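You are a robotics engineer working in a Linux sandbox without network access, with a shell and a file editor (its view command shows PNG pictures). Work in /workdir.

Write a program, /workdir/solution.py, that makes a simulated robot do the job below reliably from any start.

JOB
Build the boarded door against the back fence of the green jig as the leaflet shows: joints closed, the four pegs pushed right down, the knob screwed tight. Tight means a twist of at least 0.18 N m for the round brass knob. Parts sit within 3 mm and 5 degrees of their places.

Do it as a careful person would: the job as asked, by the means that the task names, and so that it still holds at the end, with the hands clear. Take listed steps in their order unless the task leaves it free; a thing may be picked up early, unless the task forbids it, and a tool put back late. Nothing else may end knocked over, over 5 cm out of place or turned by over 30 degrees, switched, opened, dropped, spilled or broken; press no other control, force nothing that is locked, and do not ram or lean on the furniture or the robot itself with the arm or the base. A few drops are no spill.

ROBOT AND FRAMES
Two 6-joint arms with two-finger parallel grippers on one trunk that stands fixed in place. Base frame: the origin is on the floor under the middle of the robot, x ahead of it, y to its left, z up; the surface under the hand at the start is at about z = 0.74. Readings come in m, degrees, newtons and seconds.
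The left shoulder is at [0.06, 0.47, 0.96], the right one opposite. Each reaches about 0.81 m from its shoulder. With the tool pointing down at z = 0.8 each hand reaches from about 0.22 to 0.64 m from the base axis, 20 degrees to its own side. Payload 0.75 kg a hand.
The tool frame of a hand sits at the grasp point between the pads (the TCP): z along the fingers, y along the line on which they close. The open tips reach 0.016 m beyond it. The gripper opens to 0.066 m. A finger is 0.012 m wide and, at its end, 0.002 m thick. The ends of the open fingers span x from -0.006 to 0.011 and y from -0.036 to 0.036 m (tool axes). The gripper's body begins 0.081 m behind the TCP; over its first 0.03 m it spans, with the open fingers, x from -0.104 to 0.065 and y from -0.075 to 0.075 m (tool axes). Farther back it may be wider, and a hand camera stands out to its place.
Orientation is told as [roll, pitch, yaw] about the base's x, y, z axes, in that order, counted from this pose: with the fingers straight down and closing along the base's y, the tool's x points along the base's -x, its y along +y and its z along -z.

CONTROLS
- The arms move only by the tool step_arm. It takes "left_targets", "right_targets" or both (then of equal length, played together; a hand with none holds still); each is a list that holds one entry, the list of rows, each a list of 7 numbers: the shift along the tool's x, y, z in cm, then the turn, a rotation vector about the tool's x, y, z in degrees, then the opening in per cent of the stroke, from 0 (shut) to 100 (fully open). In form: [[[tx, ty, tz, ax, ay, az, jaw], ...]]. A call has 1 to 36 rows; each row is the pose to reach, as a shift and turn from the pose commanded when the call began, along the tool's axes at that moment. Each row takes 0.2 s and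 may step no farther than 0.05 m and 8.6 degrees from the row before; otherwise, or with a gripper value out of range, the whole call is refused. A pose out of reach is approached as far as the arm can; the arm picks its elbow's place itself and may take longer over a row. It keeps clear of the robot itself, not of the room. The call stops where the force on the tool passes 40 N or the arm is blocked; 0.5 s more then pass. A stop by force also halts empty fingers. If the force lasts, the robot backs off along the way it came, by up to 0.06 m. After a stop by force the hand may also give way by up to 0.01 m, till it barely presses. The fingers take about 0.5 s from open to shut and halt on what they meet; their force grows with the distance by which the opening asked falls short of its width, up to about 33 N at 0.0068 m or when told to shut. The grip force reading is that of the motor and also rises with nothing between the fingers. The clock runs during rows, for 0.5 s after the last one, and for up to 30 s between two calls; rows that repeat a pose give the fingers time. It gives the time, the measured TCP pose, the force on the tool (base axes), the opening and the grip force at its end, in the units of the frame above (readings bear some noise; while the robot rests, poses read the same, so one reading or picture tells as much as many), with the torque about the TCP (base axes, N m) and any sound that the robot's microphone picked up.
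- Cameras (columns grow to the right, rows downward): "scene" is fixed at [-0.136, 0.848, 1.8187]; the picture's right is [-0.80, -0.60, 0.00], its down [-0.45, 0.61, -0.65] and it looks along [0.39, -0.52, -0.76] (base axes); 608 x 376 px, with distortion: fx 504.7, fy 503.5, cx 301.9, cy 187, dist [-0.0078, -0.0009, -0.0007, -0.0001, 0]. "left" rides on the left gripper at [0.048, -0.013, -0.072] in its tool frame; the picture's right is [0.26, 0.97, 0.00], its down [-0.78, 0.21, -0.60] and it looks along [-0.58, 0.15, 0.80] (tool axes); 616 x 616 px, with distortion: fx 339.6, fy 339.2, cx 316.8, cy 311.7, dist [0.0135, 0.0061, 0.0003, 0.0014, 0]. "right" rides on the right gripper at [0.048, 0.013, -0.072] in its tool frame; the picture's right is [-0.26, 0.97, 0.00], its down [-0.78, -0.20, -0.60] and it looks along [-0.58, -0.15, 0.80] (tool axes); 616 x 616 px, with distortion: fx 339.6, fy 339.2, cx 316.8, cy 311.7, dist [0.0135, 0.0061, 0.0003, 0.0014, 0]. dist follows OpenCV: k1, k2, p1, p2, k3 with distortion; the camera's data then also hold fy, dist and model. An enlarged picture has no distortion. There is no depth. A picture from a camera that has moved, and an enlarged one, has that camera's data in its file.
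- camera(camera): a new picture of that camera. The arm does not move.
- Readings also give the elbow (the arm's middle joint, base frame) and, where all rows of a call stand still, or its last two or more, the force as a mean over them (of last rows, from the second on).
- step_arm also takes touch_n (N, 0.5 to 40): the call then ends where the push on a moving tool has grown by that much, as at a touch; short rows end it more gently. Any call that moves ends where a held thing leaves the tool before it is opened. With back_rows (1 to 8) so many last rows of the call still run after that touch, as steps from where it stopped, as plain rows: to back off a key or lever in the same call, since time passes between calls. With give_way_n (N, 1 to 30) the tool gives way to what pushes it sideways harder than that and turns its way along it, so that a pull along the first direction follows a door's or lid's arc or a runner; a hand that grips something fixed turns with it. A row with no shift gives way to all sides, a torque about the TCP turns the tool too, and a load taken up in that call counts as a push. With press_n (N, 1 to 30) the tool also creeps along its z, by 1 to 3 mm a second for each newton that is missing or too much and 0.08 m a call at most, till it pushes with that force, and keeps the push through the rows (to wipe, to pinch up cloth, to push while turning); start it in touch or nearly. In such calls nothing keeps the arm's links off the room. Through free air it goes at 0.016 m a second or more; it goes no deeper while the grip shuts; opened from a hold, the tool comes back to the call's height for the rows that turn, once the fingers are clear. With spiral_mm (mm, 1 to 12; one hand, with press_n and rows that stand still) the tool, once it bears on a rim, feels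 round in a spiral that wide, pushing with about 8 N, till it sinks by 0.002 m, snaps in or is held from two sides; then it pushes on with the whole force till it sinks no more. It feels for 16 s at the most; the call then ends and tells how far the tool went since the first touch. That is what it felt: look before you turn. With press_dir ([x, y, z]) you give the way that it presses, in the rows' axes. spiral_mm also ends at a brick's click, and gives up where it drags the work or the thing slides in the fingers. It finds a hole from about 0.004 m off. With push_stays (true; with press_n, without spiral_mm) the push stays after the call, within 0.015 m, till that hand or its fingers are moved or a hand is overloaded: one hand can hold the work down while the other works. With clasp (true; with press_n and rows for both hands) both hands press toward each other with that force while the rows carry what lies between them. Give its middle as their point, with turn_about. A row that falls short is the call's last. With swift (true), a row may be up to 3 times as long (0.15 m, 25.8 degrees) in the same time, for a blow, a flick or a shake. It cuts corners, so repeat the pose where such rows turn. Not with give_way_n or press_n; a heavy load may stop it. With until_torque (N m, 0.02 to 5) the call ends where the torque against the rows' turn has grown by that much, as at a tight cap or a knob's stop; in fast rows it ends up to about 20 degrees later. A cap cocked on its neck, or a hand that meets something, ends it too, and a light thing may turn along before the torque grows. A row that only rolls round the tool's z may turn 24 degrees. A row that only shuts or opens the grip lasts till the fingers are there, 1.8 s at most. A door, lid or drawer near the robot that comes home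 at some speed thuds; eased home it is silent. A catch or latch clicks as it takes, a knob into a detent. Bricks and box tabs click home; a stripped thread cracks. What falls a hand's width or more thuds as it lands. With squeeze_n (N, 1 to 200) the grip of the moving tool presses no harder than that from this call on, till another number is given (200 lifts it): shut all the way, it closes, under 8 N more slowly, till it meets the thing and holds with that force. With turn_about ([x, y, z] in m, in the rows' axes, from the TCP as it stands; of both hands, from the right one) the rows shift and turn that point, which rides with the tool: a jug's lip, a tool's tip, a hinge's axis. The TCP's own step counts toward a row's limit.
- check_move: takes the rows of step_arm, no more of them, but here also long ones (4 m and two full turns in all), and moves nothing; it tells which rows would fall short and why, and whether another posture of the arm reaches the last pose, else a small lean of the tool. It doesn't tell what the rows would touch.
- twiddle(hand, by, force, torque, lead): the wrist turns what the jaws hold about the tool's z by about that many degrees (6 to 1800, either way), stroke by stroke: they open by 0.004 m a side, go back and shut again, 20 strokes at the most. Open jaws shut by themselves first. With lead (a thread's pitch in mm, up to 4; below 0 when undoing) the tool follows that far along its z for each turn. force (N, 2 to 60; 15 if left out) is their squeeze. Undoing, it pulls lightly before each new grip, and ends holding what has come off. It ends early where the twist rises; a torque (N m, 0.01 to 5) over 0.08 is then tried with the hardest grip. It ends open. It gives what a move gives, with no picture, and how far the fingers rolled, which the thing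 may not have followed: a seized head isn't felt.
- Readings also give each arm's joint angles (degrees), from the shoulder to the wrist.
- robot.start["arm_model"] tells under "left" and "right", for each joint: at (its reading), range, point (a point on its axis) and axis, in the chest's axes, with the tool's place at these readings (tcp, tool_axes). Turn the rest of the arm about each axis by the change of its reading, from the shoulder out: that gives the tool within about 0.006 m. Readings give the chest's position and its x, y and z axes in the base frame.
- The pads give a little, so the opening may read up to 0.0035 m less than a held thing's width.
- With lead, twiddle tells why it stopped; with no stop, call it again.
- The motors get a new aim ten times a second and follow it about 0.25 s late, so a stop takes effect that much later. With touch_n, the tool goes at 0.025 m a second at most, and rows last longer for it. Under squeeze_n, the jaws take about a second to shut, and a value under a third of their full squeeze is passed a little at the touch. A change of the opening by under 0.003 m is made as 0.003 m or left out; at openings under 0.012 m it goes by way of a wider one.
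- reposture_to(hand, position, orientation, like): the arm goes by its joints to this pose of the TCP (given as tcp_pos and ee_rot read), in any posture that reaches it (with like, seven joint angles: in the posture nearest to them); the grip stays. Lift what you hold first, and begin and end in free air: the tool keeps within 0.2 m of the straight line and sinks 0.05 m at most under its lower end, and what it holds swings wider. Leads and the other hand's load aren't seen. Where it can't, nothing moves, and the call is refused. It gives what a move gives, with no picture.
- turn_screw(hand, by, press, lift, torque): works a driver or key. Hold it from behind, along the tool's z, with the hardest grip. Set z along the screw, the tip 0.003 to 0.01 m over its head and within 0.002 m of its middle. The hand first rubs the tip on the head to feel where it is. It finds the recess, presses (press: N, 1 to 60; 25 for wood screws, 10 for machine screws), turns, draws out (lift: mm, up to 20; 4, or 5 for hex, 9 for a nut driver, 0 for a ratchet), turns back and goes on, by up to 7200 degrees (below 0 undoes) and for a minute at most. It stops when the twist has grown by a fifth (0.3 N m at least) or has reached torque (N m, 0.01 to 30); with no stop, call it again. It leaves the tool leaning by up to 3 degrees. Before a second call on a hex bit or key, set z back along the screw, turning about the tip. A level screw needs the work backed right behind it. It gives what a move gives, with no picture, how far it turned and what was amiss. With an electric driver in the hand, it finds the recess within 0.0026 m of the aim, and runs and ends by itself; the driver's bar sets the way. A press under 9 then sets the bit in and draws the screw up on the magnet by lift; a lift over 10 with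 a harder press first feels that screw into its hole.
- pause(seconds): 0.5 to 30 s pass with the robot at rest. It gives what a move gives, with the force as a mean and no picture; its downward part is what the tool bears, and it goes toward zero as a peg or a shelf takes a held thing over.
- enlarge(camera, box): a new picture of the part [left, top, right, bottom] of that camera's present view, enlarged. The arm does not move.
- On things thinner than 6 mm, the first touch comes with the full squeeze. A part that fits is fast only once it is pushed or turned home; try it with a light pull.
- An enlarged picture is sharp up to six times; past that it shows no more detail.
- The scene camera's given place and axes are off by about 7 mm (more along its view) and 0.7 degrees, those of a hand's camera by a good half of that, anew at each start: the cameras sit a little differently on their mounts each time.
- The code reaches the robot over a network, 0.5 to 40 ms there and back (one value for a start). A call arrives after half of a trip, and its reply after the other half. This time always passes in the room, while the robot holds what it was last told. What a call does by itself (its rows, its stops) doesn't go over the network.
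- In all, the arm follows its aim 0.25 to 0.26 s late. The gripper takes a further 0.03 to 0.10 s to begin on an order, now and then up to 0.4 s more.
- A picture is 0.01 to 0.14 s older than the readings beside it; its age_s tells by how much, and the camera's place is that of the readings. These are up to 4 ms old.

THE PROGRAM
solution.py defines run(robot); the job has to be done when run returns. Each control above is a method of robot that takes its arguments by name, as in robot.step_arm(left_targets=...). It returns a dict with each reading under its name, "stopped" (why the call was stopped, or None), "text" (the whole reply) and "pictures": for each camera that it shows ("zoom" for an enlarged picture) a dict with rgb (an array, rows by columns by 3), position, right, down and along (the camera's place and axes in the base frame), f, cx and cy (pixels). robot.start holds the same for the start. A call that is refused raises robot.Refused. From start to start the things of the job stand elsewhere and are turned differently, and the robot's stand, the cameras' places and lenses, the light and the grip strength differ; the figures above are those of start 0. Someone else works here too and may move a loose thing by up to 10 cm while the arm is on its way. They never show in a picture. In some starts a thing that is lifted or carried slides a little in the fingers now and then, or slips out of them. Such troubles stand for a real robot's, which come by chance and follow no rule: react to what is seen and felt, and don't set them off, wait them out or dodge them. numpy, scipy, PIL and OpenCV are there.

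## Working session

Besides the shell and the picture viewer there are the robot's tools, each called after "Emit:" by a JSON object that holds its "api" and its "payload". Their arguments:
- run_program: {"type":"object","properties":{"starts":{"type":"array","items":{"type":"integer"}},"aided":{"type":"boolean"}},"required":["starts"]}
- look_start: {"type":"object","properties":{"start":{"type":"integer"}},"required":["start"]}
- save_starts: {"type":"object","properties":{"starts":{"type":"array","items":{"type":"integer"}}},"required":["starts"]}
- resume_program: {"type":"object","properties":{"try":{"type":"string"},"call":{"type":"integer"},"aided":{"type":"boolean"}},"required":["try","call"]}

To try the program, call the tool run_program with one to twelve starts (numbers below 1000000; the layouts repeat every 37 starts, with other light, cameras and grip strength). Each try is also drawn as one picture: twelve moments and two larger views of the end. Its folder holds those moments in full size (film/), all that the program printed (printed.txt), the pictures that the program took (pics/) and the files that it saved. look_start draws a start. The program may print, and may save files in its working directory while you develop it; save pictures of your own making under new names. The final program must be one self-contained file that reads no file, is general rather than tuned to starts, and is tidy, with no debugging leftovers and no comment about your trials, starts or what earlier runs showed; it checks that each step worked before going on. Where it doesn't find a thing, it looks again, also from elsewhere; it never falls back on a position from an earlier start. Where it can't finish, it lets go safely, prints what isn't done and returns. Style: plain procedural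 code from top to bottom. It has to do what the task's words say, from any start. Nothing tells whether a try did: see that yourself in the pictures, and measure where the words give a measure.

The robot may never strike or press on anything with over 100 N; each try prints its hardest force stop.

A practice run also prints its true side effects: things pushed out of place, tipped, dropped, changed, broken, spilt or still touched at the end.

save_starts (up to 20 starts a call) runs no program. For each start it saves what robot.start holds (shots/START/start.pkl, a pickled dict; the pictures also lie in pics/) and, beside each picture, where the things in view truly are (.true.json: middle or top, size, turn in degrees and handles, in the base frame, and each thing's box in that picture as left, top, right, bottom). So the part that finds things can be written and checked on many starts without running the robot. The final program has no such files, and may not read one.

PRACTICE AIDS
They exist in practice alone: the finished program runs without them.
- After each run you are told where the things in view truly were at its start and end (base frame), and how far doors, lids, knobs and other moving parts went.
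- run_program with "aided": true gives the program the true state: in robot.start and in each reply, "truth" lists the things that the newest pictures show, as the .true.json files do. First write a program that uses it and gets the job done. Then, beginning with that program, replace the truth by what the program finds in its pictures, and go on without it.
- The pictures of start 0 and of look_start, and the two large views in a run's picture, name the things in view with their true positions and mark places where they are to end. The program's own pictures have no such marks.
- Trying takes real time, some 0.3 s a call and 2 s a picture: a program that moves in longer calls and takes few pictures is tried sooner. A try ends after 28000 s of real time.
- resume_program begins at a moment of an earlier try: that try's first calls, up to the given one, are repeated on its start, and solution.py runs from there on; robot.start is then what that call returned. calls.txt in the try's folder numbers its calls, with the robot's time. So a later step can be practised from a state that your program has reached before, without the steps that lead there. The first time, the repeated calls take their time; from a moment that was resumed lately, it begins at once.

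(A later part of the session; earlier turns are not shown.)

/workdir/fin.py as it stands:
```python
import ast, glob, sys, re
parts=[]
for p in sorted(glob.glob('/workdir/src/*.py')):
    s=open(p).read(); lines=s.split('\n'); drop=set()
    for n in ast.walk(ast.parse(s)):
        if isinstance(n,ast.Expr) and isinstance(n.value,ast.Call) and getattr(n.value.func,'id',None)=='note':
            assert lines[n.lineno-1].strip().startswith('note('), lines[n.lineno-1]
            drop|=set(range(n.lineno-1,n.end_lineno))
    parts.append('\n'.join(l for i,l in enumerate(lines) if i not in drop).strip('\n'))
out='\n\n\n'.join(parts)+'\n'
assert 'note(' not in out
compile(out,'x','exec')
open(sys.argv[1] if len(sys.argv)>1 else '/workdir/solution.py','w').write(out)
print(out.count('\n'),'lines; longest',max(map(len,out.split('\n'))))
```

```bash
cd /workdir && python3 fin.py && sed -n 1,450p solution.py
```

```text
2436 lines; longest 123
"""Builds the boarded door in the green jig.

Everything is seen with the two hand cameras.  Edge models of the things are
fitted to the pictures, and one Kalman filter holds the poses of the things
together with the errors of the arms.  Lengths are in metres and angles in
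radians, except in the drawings of the parts, which are in millimetres.
"""
import cv2
import numpy as np
from scipy.spatial.transform import Rotation

MM = 1e-3
DEG = np.pi / 180
HANDS = ('left', 'right')
SIDE = {'left': 1, 'right': -1}
TABLE = 0.740
PLATE = TABLE + 12 * MM
UP = np.array([0.0, 0.0, 1.0])
RANDOM = np.random.default_rng(0)


class Trouble(Exception):
    """A step that could not be done."""


# What makes a step fail: trouble with the work, or a reckoning that has no answer.
FAILURES = (Trouble, ArithmeticError, LookupError, ValueError, cv2.error)


# ---------------------------------------------------------------- geometry

def rx(a):
    c, s = np.cos(a), np.sin(a)
    return np.array([[1, 0, 0], [0, c, -s], [0, s, c]])


def ry(a):
    c, s = np.cos(a), np.sin(a)
    return np.array([[c, 0, s], [0, 1, 0], [-s, 0, c]])


def rz(a):
    c, s = np.cos(a), np.sin(a)
    return np.array([[c, -s, 0], [s, c, 0], [0, 0, 1]])


def frame(position=(0, 0, 0), axes=np.eye(3)):
    pose = np.eye(4)
    pose[:3, :3], pose[:3, 3] = axes, position
    return pose


def inverse(pose):
    return frame(-pose[:3, :3].T @ pose[:3, 3], pose[:3, :3].T)


def apply(pose, points):
    return np.asarray(points) @ pose[:3, :3].T + pose[:3, 3]


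def shifted(pose, shift):
    return frame(pose[:3, 3] + shift, pose[:3, :3])


def twist(step):
    """The pose given by a shift and a rotation vector."""
    return frame(step[:3], Rotation.from_rotvec(step[3:]).as_matrix())


def untwist(pose):
    return np.r_[pose[:3, 3], Rotation.from_matrix(pose[:3, :3]).as_rotvec()]


def unit(vector):
    return vector / (np.linalg.norm(vector, axis=-1, keepdims=True) + 1e-12)


def wrap(angle):
    return (angle + np.pi) % (2 * np.pi) - np.pi


def heading(pose):
    return np.arctan2(pose[1, 0], pose[0, 0])


def fallen(pose):
    return pose[2, 2] < 0.8


def turn_between(start, end):
    """The shortest rotation that takes one unit vector to another."""
    normal = np.cross(start, end)
    angle = np.arctan2(np.linalg.norm(normal), start @ end)
    return Rotation.from_rotvec(angle * unit(normal)).as_matrix()


def pointing(point, axis):
    """The pose with that z axis and a level y axis."""
    return frame(point, rz(np.arctan2(axis[1], axis[0])) @ ry(np.arccos(min(1, axis[2]))))


def spread(shift_mm, turn_deg):
    """Standard deviations of a pose, each given for all axes or for each."""
    return np.r_[np.ones(3) * shift_mm * MM, np.ones(3) * turn_deg * DEG]


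def lying(shift_mm, turn_deg):
    """Standard deviations for a thing that lies flat on a known surface."""
    return spread(np.array([shift_mm, shift_mm, 0.1]), np.array([0.05, 0.05, turn_deg]))


# -------------------------------------------------------------- kinematics

SHOULDER = {hand: np.array([0.06, 0.47 * SIDE[hand], 0.96]) for hand in HANDS}
ELBOW = np.array([0.05955, 0, 0.3])
UPPER_ARM, FOREARM, WRIST = np.linalg.norm(ELBOW), 0.3, 0.1997
ELBOW_BEND = np.arctan2(ELBOW[0], ELBOW[2])
JOINT_LOW = np.array([-150, -90, 30, -100, 12, -170]) * DEG
JOINT_HIGH = np.array([150, 67, 165, 100, 122, 170]) * DEG
JOINT_END = 174.5 * DEG
STROKE = 66 * MM
DOWN = np.diag([-1.0, 1.0, -1.0])


def forward(hand, q):
    axes = rz(q[0]) @ ry(q[1])
    point = SHOULDER[hand] + axes @ ELBOW
    axes = axes @ ry(q[2])
    point = point + FOREARM * axes[:, 2]
    axes = axes @ rz(q[3]) @ ry(q[4]) @ rz(q[5])
    return frame(point + WRIST * axes[:, 2], axes)


def joints(hand, pose):
    """Joint angles for a pose; the arm is straight for one out of reach."""
    wrist = pose[:3, 3] - WRIST * pose[:3, 2] - SHOULDER[hand]
    reach = np.linalg.norm(wrist)
    squares = UPPER_ARM ** 2 - FOREARM ** 2 + reach ** 2
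    lift = np.arccos(min(1, squares / (2 * UPPER_ARM * reach)))
    fold = np.arcsin(min(1, UPPER_ARM * np.sin(lift) / FOREARM))
    q0 = np.arctan2(wrist[1], wrist[0])
    q1 = np.arctan2(np.hypot(*wrist[:2]), wrist[2]) - lift - ELBOW_BEND
    q2 = lift + fold + ELBOW_BEND
    rest = (rz(q0) @ ry(q1 + q2)).T @ pose[:3, :3]
    return np.array([q0, q1, q2, np.arctan2(rest[1, 2], rest[0, 2]),
                     np.arccos(np.clip(rest[2, 2], -1, 1)),
                     np.arctan2(rest[2, 1], -rest[2, 0])])


def read_pose(reply, hand):
    turn = Rotation.from_euler('xyz', reply[hand + '_ee_rot'], degrees=True)
    return frame(reply[hand + '_tcp_pos'], turn.as_matrix() @ DOWN)


# --------------------------------------------------- drawings of the things
# A part has its origin under its middle and its length along x.  Mortises and
# grooves are on its +y side.

def rect(x0, x1, y0, y1):
    return [(x0, y0), (x1, y0), (x1, y1), (x0, y1)]


def circle(x, y, radius, count=16):
    turns = np.arange(count) * 2 * np.pi / count
    return [(x + radius * np.cos(a), y + radius * np.sin(a)) for a in turns]


def prism(outline, bottom, top, colour=None):
    """A convex solid: the normals and offsets of its faces, and its corners."""
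    corners = np.array(outline, float)
    sides = np.roll(corners, -1, 0) - corners
    normals = unit(np.c_[sides[:, 1], -sides[:, 0], np.zeros(len(sides))])
    normals *= np.sign(normals[0, :2] @ (corners[0] - corners.mean(0)))
    offsets = np.r_[(normals[:, :2] * corners).sum(1), top, -bottom]
    return dict(normals=np.r_[normals, [UP, -UP]], offsets=offsets * MM, colour=colour,
                corners=np.array([(*corner, z) for z in (top, bottom) for corner in corners]) * MM)


def path(outline, z):
    return [((*a, z), (*b, z)) for a, b in zip(outline, outline[1:])]


def loop(outline, z):
    return path(outline + outline[:1], z)


def posts(outline, bottom, top):
    return [((*corner, bottom), (*corner, top)) for corner in outline]


def block(outline, bottom, top):
    return (loop(outline, bottom) + loop(outline, top)
            + posts(outline, bottom, top))


def lathe(profile):
    """Points on a convex turned body, given as (radius, height) pairs."""
    return MM * np.array([(*point, z) for radius, z in profile
                          for point in circle(0, 0, radius, 48)])


def along_lines(lines, pitch):
    """Evenly spaced points on straight lines, and the lines' directions."""
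    points, ways = [np.zeros((0, 3))], [np.zeros((0, 3))]
    for start, end in np.array(lines, float):
        count = max(1, round(np.linalg.norm(end - start) / pitch))
        shares = (np.arange(count)[:, None] + 0.5) / count
        points.append(start + shares * (end - start))
        ways.append(np.tile(unit(end - start), (count, 1)))
    return np.vstack(points) * MM, np.vstack(ways)


def drawing(colour, size, solids, lines, turned=(), pitch=3):
    points, ways = along_lines(lines, pitch)
    return dict(colour=colour, size=np.array(size) * MM, solids=solids,
                points=points, ways=ways, turned=list(turned))


def draw_stile(studded):
    body = rect(-130, 130, -20, 20)
    lines = block(body, 0, 20)
    for x in (-110, 110):
        lines += loop(circle(x, 5, 4.9), 20)
        mouth = [(a, 20, z) for a, z in rect(x - 13, x + 13, 5.5, 14.5)]
        lines += list(zip(mouth, mouth[1:] + mouth[:1]))
    solids = [prism(body, 0, 20)] + [prism(circle(0, 0, 2.8, 8), 20, 34.6, 'steel')] * studded
    return drawing('wood', (260, 40, 20), solids, lines, [lathe([(3, 20), (3, 34), (2, 35)])] * studded)


def draw_rail():
    body = rect(-60, 60, -20, 20)
    solids = [prism(body, 0, 20)]
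    lines = loop(body, 0) + loop(body, 20) + posts(body[:2], 0, 20)
    lines += path(body[2:], 6.3) + path(body[2:], 13.7)
    for end in (-1, 1):
        tenon = [(end * x, y) for x, y in ((60, -12), (87, -12), (90, -9),
                                           (90, 9), (87, 12), (60, 12))]
        solids.append(prism(tenon, 6.7, 13.3))
        lines += loop(tenon, 13.3) + path(tenon, 6.7)
        lines += loop(circle(end * 75, 0, 5), 13.3)
    return drawing('wood', (180, 40, 20), solids, lines)


def draw_board(colour):
    body = [(-89.4, -17.5), (-87, -20), (87, -20), (89.4, -17.5)]
    body += [(-x, -y) for x, y in body]
    top = rect(-89.4, 89.4, -17.7, 17.7)
    lines = loop(body, 0) + path(body[1:3], 13.8) + path(body[5:7], 13.8)
    lines += path(top[1:3], 16) + path([top[3], top[0]], 16)
    for end in (-1, 1):
        lines += path([(end * 89.4, -20), (end * 96.2, -20)], 11.3)
        lines += path([(end * 89.4, 20), (end * 96.2, 20)], 11.3)
        for z in (7, 13):
            lines += path([(end * 96.2, -17), (end * 96.2, 17)], z)
    solids = [prism(body, 0, 13.8), prism(top, 0, 16), prism(rect(-96.2, 96.2, -17, 17), 7, 13),
              prism(rect(-96.2, 96.2, -20, 20), 8.7, 11.3)]
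    return drawing(colour, (192, 40, 16), solids, lines)


def draw_jig():
    """The origin is on the plate, at the middle of the back fence's face."""
    plate, back = rect(-265, 19.5, -152, 152), rect(0, 19.5, -152, 152)
    solids = [prism(plate, -12, 0), prism(back, 0, 14.6, 'fence')]
    lines = block(plate, -12, 0) + loop(back, 14.6) + posts(back, 0, 14.6)
    lines += path([(0, -131), (0, 131)], 0)
    for side in (-1, 1):
        fence = [(x, side * y) for x, y in ((0, 130.8), (-120, 130.8), (-140.3, 136.2),
                                            (-140.3, 151.5), (0, 151.5))]
        solids.append(prism(fence, 0, 7.7, 'fence'))
        lines += path(fence, 7.7) + path(fence[:4], 0) + posts(fence[2:4], 0, 7.7)
    return drawing('green', (285, 304, 15), solids, lines, pitch=4)


def draw_stand(length, width, posts_at=()):
    body = rect(-length / 2, length / 2, -width / 2, width / 2)
    solids = [prism(body, 0, 18)] + [prism(circle(x, 0, 7.5), 18, 25.8, 'wood') for x in posts_at]
    return drawing('green', (length, width, 18), solids, block(body, 0, 18))


def draw_leaflet():
    """A sheet that leans back by 27 degrees; the origin is under its lower edge."""
    wedge = prism(rect(0, 193, -210, 210), 0, 265)
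    wedge['normals'] = np.r_[wedge['normals'], [(-0.891, 0, 0.454)]]
    wedge['offsets'] = np.r_[wedge['offsets'], 0]
    wedge['corners'][:4, 0] = 135 * MM
    lines = path([(190, -210), (0, -210), (0, 210), (190, 210)], 0)
    lines += [((0, y, 0), (135, y, 265)) for y in (-210, 210)]
    return drawing('warm', (193, 420, 265), [wedge], lines, pitch=6)


# The corners of a finger at its tip and 40 mm behind it, in the tool's axes.
FINGER_TIP = MM * np.array([(-1.34, 0.17, 16), (8.29, 0.17, 16),
                            (8.29, 1.97, 16), (-1.34, 1.97, 16)])
FINGER_ROOT = MM * np.array([(-15.3, 3.94, -24), (17.5, 4.32, -24),
                             (16.59, 18.84, -24), (-15.3, 12, -24)])


def finger(opening, side, share):
    """The section of a finger at that share of the way from tip to root."""
    corners = FINGER_TIP + share * (FINGER_ROOT - FINGER_TIP)
    return (corners + [0, 0.49 * opening, 0]) * [1, side, 1]


PEGS = ('peg 1', 'peg 2', 'peg 3', 'peg 4')
PEG = drawing('dark', (10, 10, 36), [prism(circle(0, 0, 4.6, 8), 4, 35)], [],
              [lathe([(3.3, 0), (5, 4.6), (5, 35.2), (4.2, 36)])])
ROSE = drawing('brass', (32, 32, 5), [prism(circle(0, 0, 15.7), 0, 5)], loop(circle(0, 0, 3.3), 5),
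               [lathe([(16, 0), (16, 5)])], pitch=1.5)
KNOB = drawing('brass', (28, 28, 30),
               [prism(circle(0, 0, 7.7), 0, 17), prism(circle(0, 0, 13.7), 17, 26.7)], [],
               [lathe([(8, 0), (8, 17)]), lathe([(14, 17), (14, 26.7), (12, 28.3), (8, 29.2), (3, 30.2)])])
SHAPES = {
    'jig': draw_jig(),
    'plain stile': draw_stile(False), 'studded stile': draw_stile(True),
    'left rail': draw_rail(), 'right rail': draw_rail(), 'dark board': draw_board('dark'),
    'leaflet': draw_leaflet(),
    'first pale board': draw_board('pale'), 'last pale board': draw_board('pale'),
    'peg block': draw_stand(136, 40), 'knob block': draw_stand(116, 48, (-30, 30)),
    'knob': KNOB, 'rose': ROSE, **{name: PEG for name in PEGS},
}


# -------------------------------------------------------- the Kalman filter
# The state comes in slots of six numbers.  An arm has four: the offsets of its
# joints, of its base and of its camera, and a flex that changes as it moves.
# A thing has one: its offset from the pose at which it was last anchored.

SLOTS = 8 + len(SHAPES)
FLEX = spread(0.8, 0.22)
state = np.zeros(6 * SLOTS)
covariance = np.zeros((6 * SLOTS, 6 * SLOTS))
arms, things, slots = {}, {}, {}


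def slot(key):
    first = 6 * slots.setdefault(key, len(slots))
    return slice(first, first + 6)


def reset_slot(key, deviations):
    part = slot(key)
    state[part] = covariance[part] = covariance[:, part] = 0
    covariance[part, part] = np.diag(deviations ** 2)


def loosen(key, deviations):
    covariance[slot(key), slot(key)] += np.diag(deviations ** 2)


def start_arm(hand, reply):
    seen = reply['pictures'][hand]
    u, _, v = np.linalg.svd(np.c_[seen['right'], seen['down'], seen['along']])
    tool = read_pose(reply, hand)
    arms[hand] = dict(q=joints(hand, tool), flexed_at=joints(hand, tool),
                      mount=inverse(tool) @ frame(seen['position'], u @ v),
                      opening=reply[hand + '_opening'], jaw=STROKE, table=np.zeros(3))
    reset_slot((hand, 'joints'), np.array([1.3, 1, 1.4, 3, 2.2, 2.6]) * DEG)
    reset_slot((hand, 'base'), spread(np.array([6, 3, 3]), 0.1))
    reset_slot((hand, 'camera'), spread(4, 0.4))
    reset_slot((hand, 'flex'), FLEX)


def let_flex(hand):
    """Forget as much of the flex as the arm's travel since then warrants."""
    arm, part = arms[hand], slot((hand, 'flex'))
    travel = np.linalg.norm((arm['q'] - arm['flexed_at']) * [1, 1, 1, .5, .5, .3])
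    keep = np.exp(-travel / (50 * DEG))
    arm['flexed_at'] = arm['q']
    state[part] *= keep
    covariance[part] *= keep
    covariance[:, part] *= keep
    loosen((hand, 'flex'), FLEX * np.sqrt(1 - keep ** 2))


def tool_pose(hand, q=None):
    """Where the tool truly is when the joints read q."""
    q = arms[hand]['q'] if q is None else q
    return (twist(state[slot((hand, 'base'))])
            @ forward(hand, q + state[slot((hand, 'joints'))])
            @ twist(state[slot((hand, 'flex'))]))


def readings_for(hand, pose):
    """What the joints read when the tool truly is at this pose."""
    bare = (inverse(twist(state[slot((hand, 'base'))])) @ pose
            @ inverse(twist(state[slot((hand, 'flex'))])))
    return joints(hand, bare) - state[slot((hand, 'joints'))]


def mount(hand):
    return arms[hand]['mount'] @ twist(state[slot((hand, 'camera'))])


def camera_of(view):
    return tool_pose(view['hand'], view['q']) @ mount(view['hand'])


def anchor(name, pose, deviations, held_by=None):
    """Say where a thing is; a held one rides with the tool from now on."""
    if held_by:
        pose = inverse(tool_pose(held_by)) @ pose
    things[name] = dict(pose=pose, held_by=held_by)
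    reset_slot(name, deviations)


def fasten(name, pose, deviations, base):
    """Say where a thing is on another one, whose error it shares."""
    anchor(name, pose, deviations)
    offset, part, other = inverse(pose_of(base)) @ pose, slot(name), slot(base)
    carried = linearise(lambda: pose_of(base) @ offset, [base])[:, other]
    covariance[part] += carried @ covariance[other]
    covariance[:, part] += covariance[:, other] @ carried.T


def pose_of(name):
    thing = things[name]
    pose = thing['pose'] @ twist(state[slot(name)])
    return tool_pose(thing['held_by']) @ pose if thing['held_by'] else pose


def linearise(function, keys):
    """The Jacobian of a pose that depends on these slots of the state."""
    pose, jacobian = function(), np.zeros((6, len(state)))
    for key in keys:
        for i in range(slot(key).start, slot(key).stop):
            state[i] += 1e-6
            jacobian[:, i] = untwist(inverse(pose) @ function()) / 1e-6
            state[i] -= 1e-6
    return jacobian


def absorb(jacobian, information, pull):
    """Update the filter with a measured pose, given in information form."""
    shared = covariance @ jacobian.T
    gain = shared @ np.linalg.inv(np.eye(len(pull)) + information @ jacobian @ shared)
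    state[:] += gain @ pull
    covariance[:] -= gain @ information @ shared.T
    covariance[:] = (covariance + covariance.T) / 2


# ------------------------------------------------------------------ pictures

TABLE_SPOTS = np.array([(x, y, TABLE) for x in np.arange(0.3, 0.72, 0.02)
                        for y in np.arange(-0.5, 0.51, 0.02)])


def hull_points(points):
    """Indices of the points, in camera axes, that make up their silhouette."""
    flat = points[:, :2] / np.maximum(points[:, 2:], 2 * MM)
    return cv2.convexHull(flat.astype(np.float32), returnPoints=False).ravel()
```

```bash
cd /workdir && sed -n 451,960p solution.py
```

```text
def project(view, points):
    depth = np.maximum(points[..., 2:], 2 * MM)
    return points[..., :2] / depth * view['focal'] + view['centre']


def rays_through(view, pixels):
    return np.c_[(pixels - view['centre']) / view['focal'], np.ones(len(pixels))]


def lookup(image, pixels):
    """The image's values at these pixels; zero outside it."""
    flat = pixels.reshape(-1, 2).astype(np.float32)
    flat = np.resize(flat, (len(flat) // 1024 + 1, 1024, 2))
    values = cv2.remap(image, flat, None, cv2.INTER_LINEAR)
    values = values.reshape(-1, *image.shape[2:])[:pixels.size // 2]
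    return values.reshape(*pixels.shape[:-1], *image.shape[2:])


def make_view(hand, picture):
    """A picture without distortion, with its gradients and its edges."""
    focal = np.array([picture['f'], picture.get('fy', picture['f'])])
    centre = np.array([picture['cx'], picture['cy']])
    lens = np.array([[focal[0], 0, centre[0]], [0, focal[1], centre[1]], [0, 0, 1]])
    size = picture['rgb'].shape[1::-1]
    maps = cv2.initUndistortRectifyMap(lens, np.array(picture.get('dist', [0.0] * 5)),
                                       None, lens, size, cv2.CV_32FC1)
    rgb = cv2.remap(picture['rgb'].astype(np.float32), *maps, cv2.INTER_CUBIC,
                    borderMode=cv2.BORDER_REPLICATE)
    rgb = cv2.GaussianBlur(rgb, (0, 0), 0.8)
    view = dict(hand=hand, q=arms[hand]['q'], opening=arms[hand]['opening'],
                focal=focal, centre=centre, rgb=rgb,
                dx=cv2.Sobel(rgb, cv2.CV_32F, 1, 0) / 8,
                dy=cv2.Sobel(rgb, cv2.CV_32F, 0, 1) / 8)
    strongest = (view['dx'] ** 2 + view['dy'] ** 2).argmax(2)[..., None]
    dx, dy = (np.take_along_axis(view[key], strongest, 2)[..., 0] for key in ('dx', 'dy'))
    edges = cv2.Canny((16 * dx).astype(np.int16), (16 * dy).astype(np.int16),
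                      30, 60, L2gradient=True) > 0
    slant = np.arctan2(dy, dx)
    view['distance'] = np.stack([
        np.minimum(255, 4 * cv2.distanceTransform(
            np.uint8(~(edges & (np.abs(np.sin(slant - k * np.pi / 8)) < 0.33))),
            cv2.DIST_L2, 3)) for k in range(8)]).astype(np.uint8)
    mask_fingers(view)
    sort_colours(view)
    return view


def ramp(values, low, high):
    return np.clip((values - low) / (high - low), 0, 1)


def table_colour(view):
    """The logarithms of the table's colour, which is the bluest one on the table."""
    arm = arms[view['hand']]
    spots = apply(inverse(camera_of(view)), TABLE_SPOTS)
    spots = spots[(lookup(view['clear'], project(view, spots)) > 0.9) & (spots[:, 2] > 0.05)]
    spots = spots[cast(spots, scene_in(view, things))[0] > 1]
    if len(spots) < 25:
        return arm['table'] - arm['table'].mean() + np.log(150)
    logs = np.log(lookup(view['rgb'], project(view, spots)).clip(0, 255) + 3)
    warmth = logs[:, :2].mean(1) - logs[:, 2]
    arm['table'] = np.median(logs[warmth < np.percentile(warmth, 15) + 0.07], 0)
    return arm['table']


def sort_colours(view):
    """Say for each pixel, from 0 to 255, how green, wooden, dark, pale and brassy it is."""
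    level = view['rgb'].clip(0, 255)
    logs = np.log(level + 3) - table_colour(view).astype(np.float32)
    red, yellow, light = logs[..., 0] - logs[..., 1], logs[..., 1] - logs[..., 2], logs.mean(2)
    lit = ramp(level.max(2), 12, 24)
    green = ramp(yellow - red, 0.14, 0.26) * ramp(red, -0.04, -0.1) * lit
    dark = (ramp(red, 0.12, 0.22) * ramp(light, -0.15, -0.3) * lit
            * np.maximum(ramp(yellow - red, 0.16, 0.08), ramp(light, -1, -1.4)))
    wood = ramp(yellow, 0.17, 0.27) * ramp(red, -0.04, 0.02) * (1 - dark)
    pale = ramp(light.clip(-0.3, 0.25) + 1.5 * (red + yellow), 0.12, 0.3) * ramp(light, -0.4, -0.1)
    pale = np.maximum(pale, ramp(level[..., 0], 246, 253)) * (1 - wood) * (1 - green)
    brass = ramp(yellow - 2 * red, 0.07, 0.19) * ramp(red, 0, 0.06) * ramp(yellow, 0.25, 0.4) * lit
    brass = np.maximum(brass, pale * cv2.morphologyEx(brass, cv2.MORPH_CLOSE, np.ones((15, 15))))
    shares = dict(green=green, dark=dark, wood=wood, pale=pale, brass=brass, warm=np.maximum(wood + dark, pale))
    view.update({colour: np.uint8(255 * share.clip(0, 1)) for colour, share in shares.items()})


def mask_fingers(view):
    clear = np.zeros(view['rgb'].shape[:2], np.uint8)
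    clear[7:-7, 7:-7] = 1
    for side in (-1, 1):
        corners = np.vstack([finger(view['opening'], side, share) for share in (0, 1.75)])
        corners = apply(inverse(mount(view['hand'])), corners)
        outline = project(view, corners[hull_points(corners)])
        cv2.fillConvexPoly(clear, outline.round().astype(np.int32), 0)
    view['clear'] = cv2.erode(clear, np.ones((7, 7), np.uint8))


def cast(rays, scene):
    """At what multiple of each ray the scene is met, and the colour there."""
    nearest, colours = np.full(len(rays), np.inf), np.full(len(rays), 'table')
    for shape, pose in scene:
        eye, ways = inverse(pose)[:3, 3], rays @ pose[:3, :3]
        for solid in shape['solids']:
            slope = ways @ solid['normals'].T + 1e-12
            meet = (solid['offsets'] - 0.2 * MM - solid['normals'] @ eye) / slope
            enter = np.where(slope < 0, meet, 0).max(1)
            hit = enter < np.minimum(nearest, np.where(slope > 0, meet, np.inf).min(1))
            nearest[hit], colours[hit] = enter[hit], solid['colour'] or shape['colour']
    return nearest, colours


def outline_of(shape, pose):
    """Edge points and their directions, for a shape at a pose in camera axes."""
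    points, ways = [shape['points']], [shape['ways']]
    for body in shape['turned']:
        ring = body[hull_points(apply(pose, body))] / MM
        more = along_lines(list(zip(ring, np.roll(ring, -1, 0))), 1.5)
        points.append(more[0])
        ways.append(more[1])
    return np.vstack(points), np.vstack(ways)


def visible_edges(view, shape, pose, scene):
    """Edge points in view, with their pixels, normals and pixel Jacobians."""
    points, ways = outline_of(shape, pose)
    seen = apply(pose, points)
    pixels = project(view, seen)
    tangents = project(view, apply(pose, points + MM * ways)) - pixels
    keep = (seen[:, 2] > 20 * MM) & (lookup(view['clear'], pixels) > 0.9)
    keep &= np.linalg.norm(tangents, axis=1) * seen[:, 2] > 0.25 * MM * view['focal'][0]
    keep[keep] = cast(seen[keep], scene)[0] > 1
    points, pixels, tangents = points[keep], pixels[keep], unit(tangents[keep])
    flow = np.stack([project(view, apply(pose @ twist(step), points)) - pixels
                     for step in 1e-5 * np.eye(6)], -1) / 1e-5
    return points, pixels, tangents @ [[0, 1], [-1, 0]], flow


def nearest_edges(view, pixels, normals, reach):
    """How far along each normal the picture has an edge, and how clear it is."""
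    steps = np.arange(-reach - 0.5, reach + 0.6, 0.5)
    probes = pixels[:, None] + steps[:, None] * normals[:, None]
    slope = 0
    for aside in (-1.5, 0, 1.5):
        at = probes + aside * normals[:, None] @ [[0, 1], [-1, 0]]
        slope = slope + (lookup(view['dx'], at) * normals[:, None, :1]
                         + lookup(view['dy'], at) * normals[:, None, 1:]) / 3
    slope = np.linalg.norm(slope, axis=2)
    before, peak, after = slope[:, :-2], slope[:, 1:-1], slope[:, 2:]
    merit = np.sqrt(peak) * np.exp(-1.4 * (steps[1:-1] / reach) ** 2)
    merit *= (peak >= before) & (peak > after) & (peak > 1.8)
    best = np.arange(len(pixels)), merit.argmax(1)
    before, peak, after = before[best], peak[best], after[best]
    fine = 0.25 * (before - after) / np.minimum(before - 2 * peak + after, -1e-6)
    return steps[1:-1][best[1]] + fine.clip(-1, 1), np.minimum(peak / 6, 1) * (merit[best] > 0)


def agreement(view, shape, pose, scene, changes, blur, most):
    """How well edges and colours agree with the view, for each change of pose."""
    points, pixels, normals, _ = visible_edges(view, shape, pose, scene)
    if len(points) < 6:
        return np.zeros(len(changes))
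    some = RANDOM.permutation(len(points))[:most]
    points, pixels, normals = points[some], pixels[some], normals[some]
    aside = normals * RANDOM.uniform(2, 2 + 2 * blur, (len(points), 1))
    depth = np.tile(apply(pose, points)[:, 2:], (2, 1))
    probes = rays_through(view, np.r_[pixels + aside, pixels - aside]) * depth
    colours = cast(probes, scene)[1]
    expected = np.where(colours == shape['colour'], 1.0, -1.0) * bool(shape['solids'])
    expected[(colours == 'fence') & (shape['colour'] != 'green')] = 0
    points = np.r_[points, apply(inverse(pose), probes)]
    turns = pose[:3, :3] @ Rotation.from_rotvec(changes[:, 3:]).as_matrix()
    seen = points @ turns.transpose(0, 2, 1) + apply(pose, changes[:, :3])[:, None]
    u, v = (project(view, seen) + 0.5).clip(0, len(view['clear']) - 1).astype(int).T
    clear, count = view['clear'][v, u], len(pixels)
    slants = np.round(np.arctan2(normals[:, 1], normals[:, 0]) * 8 / np.pi).astype(int) % 8
    distance = view['distance'][slants[:, None], v[:count], u[:count]] / 4
    edges = (1 / (1 + (distance / blur) ** 2) - 0.4) * clear[:count]
    paint = (view[shape['colour']][v[count:], u[count:]] / 255 - 0.5) * clear[count:]
    return (edges.sum(0) + expected @ paint) / most


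def moved(items, step):
    return [(shape, pose @ twist(part)) for (shape, pose), part in zip(items, step.reshape(-1, 6))]


def rough_fit(view, items, prior, others):
    """The offsets of the items, within the prior, that agree best with the view."""
    root = np.linalg.cholesky(prior + 1e-14 * np.eye(len(prior)))
    doubts = np.concatenate([
        np.linalg.norm(visible_edges(view, *item, items + others)[3] @ rows, axis=(1, 2))
        for item, rows in zip(items, np.split(root, len(items)))])
    best = np.zeros(len(prior))
    if len(doubts) < 12:
        return best
    blur, tries = 0.3 * doubts.mean(), 1.2 * RANDOM.normal(size=(2000, len(prior)))
    for _ in range(int(np.clip(4 + 3 * np.log2(blur + 0.1), 2, 14))):
        now = moved(items, root @ best)
        changes = np.split((tries - best) @ root.T, len(items), 1)
        merit = np.mean([agreement(view, *item, now + others, change, max(blur, 1.0),
                                   max(50, 160 // len(items)))
                         for item, change in zip(now, changes)], 0)
        elite = tries[np.argsort(0.002 * (tries ** 2).sum(1) / len(items) - merit)[:25]]
        best, blur = elite[0], 0.7 * blur
        scatter = RANDOM.normal(size=(480, 25)) @ (elite - elite.mean(0)) / 5
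        scatter *= RANDOM.uniform(0.2, 1.3, (480, 1))
        scatter[np.arange(0, 480, 4), RANDOM.integers(len(prior), size=120)] += RANDOM.normal(0, 0.6, 120)
        tries = np.r_[elite, np.repeat(elite[:12], 40, 0) + scatter]
    return root @ best


def share_found(view, shape, pose, scene):
    """The share of a shape's edges that the view shows, with stress on its worst direction."""
    points, pixels, normals, flow = visible_edges(view, shape, pose, scene)
    miss, clearness = nearest_edges(view, pixels, normals, 1.5)
    found, depth = (np.abs(miss) < 0.9) & (clearness > 0), apply(pose, points)[:, 2:]
    one, other = (cast(rays_through(view, pixels + aside * normals) * depth, scene)[1] for aside in (-2.5, 2.5))
    plain = (one == other) | np.isin([one, other], ['wood', 'fence', 'steel']).all(0)
    due = np.where(plain & ~found & bool(shape['solids']), 0.3, 1)
    telling = np.einsum('ni,nij->nj', normals, flow)[:, :2] ** 2
    telling /= (flow[:, :, :3] ** 2).sum(1).max(1, keepdims=True)
    return (found.sum() / max(due.sum(), 15) + np.min((found @ telling + 3.2) / (due @ telling + 4))) / 2


def fine_fit(view, items, prior, others, step):
    """Gauss-Newton fit of the edges; says which share of each item's were found."""
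    size = len(prior)
    for reach in (4, 3, 2.5, 2, 1.5, 1.5):
        now, slopes, misses, weights = moved(items, step), [], [], []
        for i, item in enumerate(now):
            _, pixels, normals, flow = visible_edges(view, *item, now + others)
            miss, clearness = nearest_edges(view, pixels, normals, reach)
            slopes.append(np.zeros((len(miss), size)))
            slopes[i][:, 6 * i:6 * i + 6] = np.einsum('ni,nij->nj', normals, flow)
            misses.append(miss + slopes[i] @ step)
            weights.append(clearness * 40 / max(40, len(miss)) / 0.5 ** 2)
        slope, miss = np.vstack(slopes), np.concatenate(misses)
        for _ in range(3):
            weight = np.concatenate(weights) / (1 + ((miss - slope @ step) / (0.3 * reach)) ** 2)
            information, pull = slope.T @ (slope * weight[:, None]), slope.T @ (weight * miss)
            step = np.linalg.solve(np.eye(size) + prior @ information, prior @ pull)
    now = moved(items, step)
    found = [share_found(view, *item, now + others) for item in now]
    return dict(step=step, found=np.array(found), information=information, pull=pull,
                surprise=step @ np.linalg.solve(prior + 1e-14 * np.eye(size), step))


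def scene_in(view, names):
    """These things, with their poses in the axes of the view's camera."""
    to_camera = inverse(camera_of(view))
    return [(SHAPES[name], to_camera @ pose_of(name)) for name in names]


def in_sight(view, name):
    """How many of a thing's edge points the view should show."""
    return len(visible_edges(view, *scene_in(view, [name])[0], scene_in(view, things))[0])


def measure(view, names):
    """Fit known things to a view together, without touching the filter."""
    hand, jacobians = view['hand'], []
    for name in names:
        keys = [name, (hand, 'camera')]
        keys += [(arm, key) for key in ('joints', 'base', 'flex')
                 for arm in {hand, things[name]['held_by'] or hand}]
        jacobians.append(linearise(lambda: scene_in(view, [name])[0][1], keys))
    jacobian = np.vstack(jacobians)
    prior = jacobian @ covariance @ jacobian.T
    items = scene_in(view, names)
    others = scene_in(view, [name for name in things if name not in names])
    step = rough_fit(view, items, prior, others)
    return dict(fine_fit(view, items, prior, others, step), jacobian=jacobian)


def track(view, names, enough=0.6):
    """Correct the filter by a view; gives those of the things that were seen."""
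    names = [name for name in names if name in things and in_sight(view, name) >= 20]
    while names:
        fit = measure(view, names)
        if fit['found'].min() >= enough and fit['surprise'] < 30 + 10 * len(names):
            absorb(fit['jacobian'], fit['information'], fit['pull'])
            break
        del names[fit['found'].argmin()]
    return names


def track_best(view, name, options, enough=0.6):
    """Track a thing from the best of several poses with their doubts; None is its present pose."""
    before, results = (state.copy(), covariance.copy(), things[name]), []
    for rank, (pose, doubt) in enumerate(options):
        loosen(name, doubt) if pose is None else anchor(name, pose, doubt)
        if in_sight(view, name) >= 20:
            fit = measure(view, [name])
            if fit['found'][0] >= enough and fit['surprise'] < 40:
                absorb(fit['jacobian'], fit['information'], fit['pull'])
                results.append((fit['found'][0] - 0.04 * min(rank, 2) - 0.003 * fit['surprise'],
                                state.copy(), covariance.copy(), things[name]))
        state[:], covariance[:], things[name] = before
        if results and results[-1][0] > 0.85:
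            break
    if results:
        _, state[:], covariance[:], things[name] = max(results, key=lambda result: result[0])
    return bool(results)


def track_loose(view, name):
    """Track a thing that may have shifted or turned; one that lies flat stays so."""
    doubt = lying if pose_of(name)[2, 2] > 0.999 else spread
    return track_best(view, name, [(None, doubt(*sizes)) for sizes in ((1.5, 1), (5, 4), (14, 9))])


def fit_fingers(view):
    """Find how the camera sits on the hand from the fingers' silhouettes."""
    hand = view['hand']
    pose, lines = inverse(mount(hand)), []
    jacobian = linearise(lambda: inverse(mount(hand)), [(hand, 'camera')])
    for side in (-1, 1):
        corners = np.vstack([finger(view['opening'], side, share) for share in (0, 0.6)])
        ring = list(hull_points(apply(pose, corners)))
        lines += [corners[[a, b]] / MM for a, b in zip(ring, ring[1:] + ring[:1]) if min(a, b) < 4]
    items = [(drawing('dark', (0, 0, 0), [], lines, pitch=1), pose)]
    whole = dict(view, clear=np.ones_like(view['clear']))
    prior = jacobian @ covariance @ jacobian.T
    fit = fine_fit(whole, items, prior, [], rough_fit(whole, items, prior, []))
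    if fit['found'][0] > 0.75:
        absorb(jacobian, fit['information'], fit['pull'])
        mask_fingers(view)
    return fit['found'][0] > 0.75


# -------------------------------------------------------------------- motion
# A joint comes to rest off its aim, by its sag and, against the way it last
# went, by its friction.  Aims allow for that, and each move improves the figures.

JOINT_SLACK = np.array([0.04, 0.04, 0.06, 0.1, 0.1, 0.25]) * DEG
STIFFNESS = np.array([72, 200, 200, 60, 100, 12])
GLANCE = ('hand', 'q', 'focal', 'centre', 'clear', 'green', 'dark', 'wood', 'pale', 'brass', 'warm')
link, glances, bumps = {}, [], []


def call(control, **arguments):
    """Use one of the robot's controls and take in its readings."""
    try:
        reply = getattr(link['robot'], control)(**arguments)
    except link['robot'].Refused as refusal:
        raise Trouble('%s was refused: %s' % (control, refusal)) from None
    for hand in HANDS:
        if hand + '_ee_rot' in reply:
            arms[hand].update(q=joints(hand, read_pose(reply, hand)),
                              opening=reply[hand + '_opening'],
                              force=np.array(reply[hand + '_contact_force']),
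                              moment=np.array(reply[hand + '_moment']))
    return reply


def lag(hand, q, ways):
    """How far from their aims the joints rest after going these ways (0: still)."""
    pose = forward(hand, q)
    out = np.hypot(*(pose[:2, 3] - SHOULDER[hand][:2]))
    lean = pose[:2, 2] @ [np.cos(q[0]), np.sin(q[0])]
    sag = np.array([0, 2.35 * out, 0.55, 0, 0.5 * lean, 0]) * DEG
    friction = np.array([0.28, 1.5 * out, 0.48, 0.13, 0.2, 0.36]) * DEG
    learnt = arms[hand]['learnt']
    return sag + learnt[0] - ways * (friction + learnt[1])


def bend(hand, q, force):
    """How far the joints give under that force at the tool."""
    moves = [forward(hand, q + step)[:3, 3] - forward(hand, q)[:3, 3] for step in 1e-6 * np.eye(6)]
    return np.dot(moves, force) / 1e-6 / STIFFNESS


def play(hand, steps):
    """Play rows of shifts and turns from the present aim."""
    arm = arms[hand]
    targets = [[*map(float, step / spread(10, 1)), float(100 * arm['jaw'] / STROKE)] for step in steps]
    stopped = call('step_arm', squeeze_n=arm['squeeze'], **{hand + '_targets': [targets]})['stopped']
    if stopped:
        arm['aim'] = arm['q']
        raise Trouble('the %s arm stopped: %s' % (hand, stopped))


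def send(hand, aims):
    """Play a list of joint aims."""
    poses = [forward(hand, q) for q in [arms[hand]['aim']] + aims]
    rows = poses[:1]
    for start, end in zip(poses, poses[1:]):
        step = untwist(inverse(start) @ end)
        count = 1 + int(max(np.linalg.norm(step[:3]) / 0.048, np.linalg.norm(step[3:]) / (8.3 * DEG)))
        rows += [start @ twist(step * k / count) for k in range(1, count + 1)]
    for first in range(0, len(rows) - 1, 20):
        play(hand, [untwist(inverse(rows[first]) @ pose) for pose in rows[first + 1:first + 21]])
    arms[hand]['aim'] = aims[-1]


def roll_to(hand, angle, pace=22 * DEG):
    """Turn the wrist's last joint alone."""
    arm = arms[hand]
    turn = angle - arm['aim'][5]
    count = 1 + int(abs(turn) / pace)
    play(hand, [np.r_[np.zeros(5), turn * k / count] for k in range(1, count + 1)])
    arm['aim'] = np.r_[arm['aim'][:5], angle]


def eased(length, pace):
    """Shares of a way of that length, in steps that start softly and end slowly."""
    steps = [min(0.7 * MM, length)]
    while sum(steps) < length:
        steps.insert(0, min(2.3 * steps[0], pace, 0.6 * (length - sum(steps)) + 0.3 * pace))
    return np.cumsum(steps) / sum(steps)


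def way_to(hand, goal, last, pace, level=1.0, detour=lambda pose, share: pose):
    """Readings along a line to a true pose and its readings; at full level a held thing does not tip."""
    first, start, path = arms[hand]['q'], tool_pose(hand), []
    length = max(np.linalg.norm(goal[:3, 3] - start[:3, 3]), 0.25 * np.abs(last - first).max())
    for share in eased(length + 1e-6, pace):
        q = first + share * (last - first)
        axes, between = tool_pose(hand, q)[:3, :3], start + share * (goal - start)
        upright = unit(axes @ between[2, :3])
        axes = turn_between(upright, unit(upright + level * (UP - upright))) @ axes
        path.append(q + wrap(readings_for(hand, detour(frame(between[:3, 3], axes), share)) - q))
    return path


def follow(hand, path, force=np.zeros(3)):
    """Lead the joints along a path of readings, allowing for their lag and a load."""
    arm, aims = arms[hand], []
    arm['ways'], turned_at = np.zeros(6), arm['q']
    arm['learnt'] *= np.exp(-np.abs(path[-1] - arm['q'])[:3].max() / (30 * DEG))
    for i, q in enumerate(path):
        going = np.abs(q - turned_at) > JOINT_SLACK
        arm['ways'] = np.where(going, np.sign(q - turned_at), arm['ways'])
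        turned_at = np.where(going, q, turned_at)
        load = bend(hand, q, force) * min(1, (i + 1) / min(3, len(path)))
        aims.append(np.clip(q - lag(hand, q, arm['ways']) + load, -JOINT_END, JOINT_END))
    send(hand, aims)


def glide(hand, goal, pace, force=np.zeros(3)):
    """Move the tool in a straight line, ready to push with that force."""
    nearest = arms[hand]['q'] + wrap(readings_for(hand, goal) - arms[hand]['q'])
    follow(hand, way_to(hand, goal, nearest, pace), force)


def learn(hand):
    """Improve the sag and friction of those joints that have just moved freely."""
    arm = arms[hand]
    miss = arm['q'] - arm['aim'] - lag(hand, arm['q'], arm['ways'])
    if np.abs(miss).max() < 2 * DEG:
        arm['learnt'] += miss.clip(-DEG, DEG) * [0.3 * arm['ways'] ** 2, -0.12 * arm['ways']]


def off_by(hand, pose):
    """How far the tool is from a pose, a degree counting as a millimetre."""
    miss = untwist(inverse(pose) @ tool_pose(hand))
    return max(np.linalg.norm(miss[:3]), np.linalg.norm(miss[3:]) / DEG * MM)


def go(hand, goal, within=1.0, pace=35 * MM):
    """Move the tool through free air until it is that near a pose, asking less with each try."""
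    for count in range(6):
        glide(hand, goal, pace)
        if off_by(hand, goal) > 8 * MM and np.linalg.norm(arms[hand]['force']) > 18:
            bumps.append(tool_pose(hand)[:2, 3])
            raise Trouble('something is in the way of the %s hand' % hand)
        learn(hand)
        if off_by(hand, goal) < within * (1 + 0.2 * count):
            break


def set_jaws(hand, opening):
    if abs(opening - arms[hand]['jaw']) > 0.5 * MM:
        arms[hand]['jaw'] = opening
        send(hand, [arms[hand]['aim']] * 2)


def rest_pose(hand):
    return frame([0.30, 0.46 * SIDE[hand], 1.0], DOWN)


def wake(hand):
    """Bring an arm to rest by its joints, which also tells where it is aimed."""
    pose = rest_pose(hand)
    call('reposture_to', hand=hand, position=list(map(float, pose[:3, 3])), orientation=[0, 0, 0])
    arms[hand].update(aim=joints(hand, pose), learnt=np.zeros((2, 6)), squeeze=200)


def look(hand):
    picture = call('camera', camera=hand)['pictures'][hand]
    let_flex(hand)
    view = make_view(hand, picture)
    if view['opening'] > 60 * MM:
        fit_fingers(view)
        arms[hand]['window'] = {key: view[key] for key in ('clear', 'focal', 'centre')}
    glances[:] = glances[-59:] + [{key: view[key] for key in GLANCE}]
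    return view


# ------------------------------------------------------------------ planning

CRUISING = TABLE + 64 * MM
TIP = np.array([3.5, 0, 16]) * MM
BODY = MM * np.array(
    [(x, y, z) for z, count in ((-81, 13), (-135, 6))
     for x in np.linspace(-104, 65, count + 1) for y in np.linspace(-75, 75, count)]
    + [(x, y, -62) for x in (32, 45, 58, 70) for y in range(-30, 31, 12)])
# Until the leaflet is found, the hands keep out of this room behind the jig.
LEAFLET_ROOM = dict(normals=np.array([(-0.891, 0, 0.454), (0, 1, 0), (0, -1, 0), UP]),
                    offsets=np.array([-35, 360, 360, 260]) * MM)
PLATFORM = prism(rect(-500, 190, -900, 900), 0, 835)
TABLE_TOP = dict(normals=UP[None], offsets=np.array([TABLE]))
```

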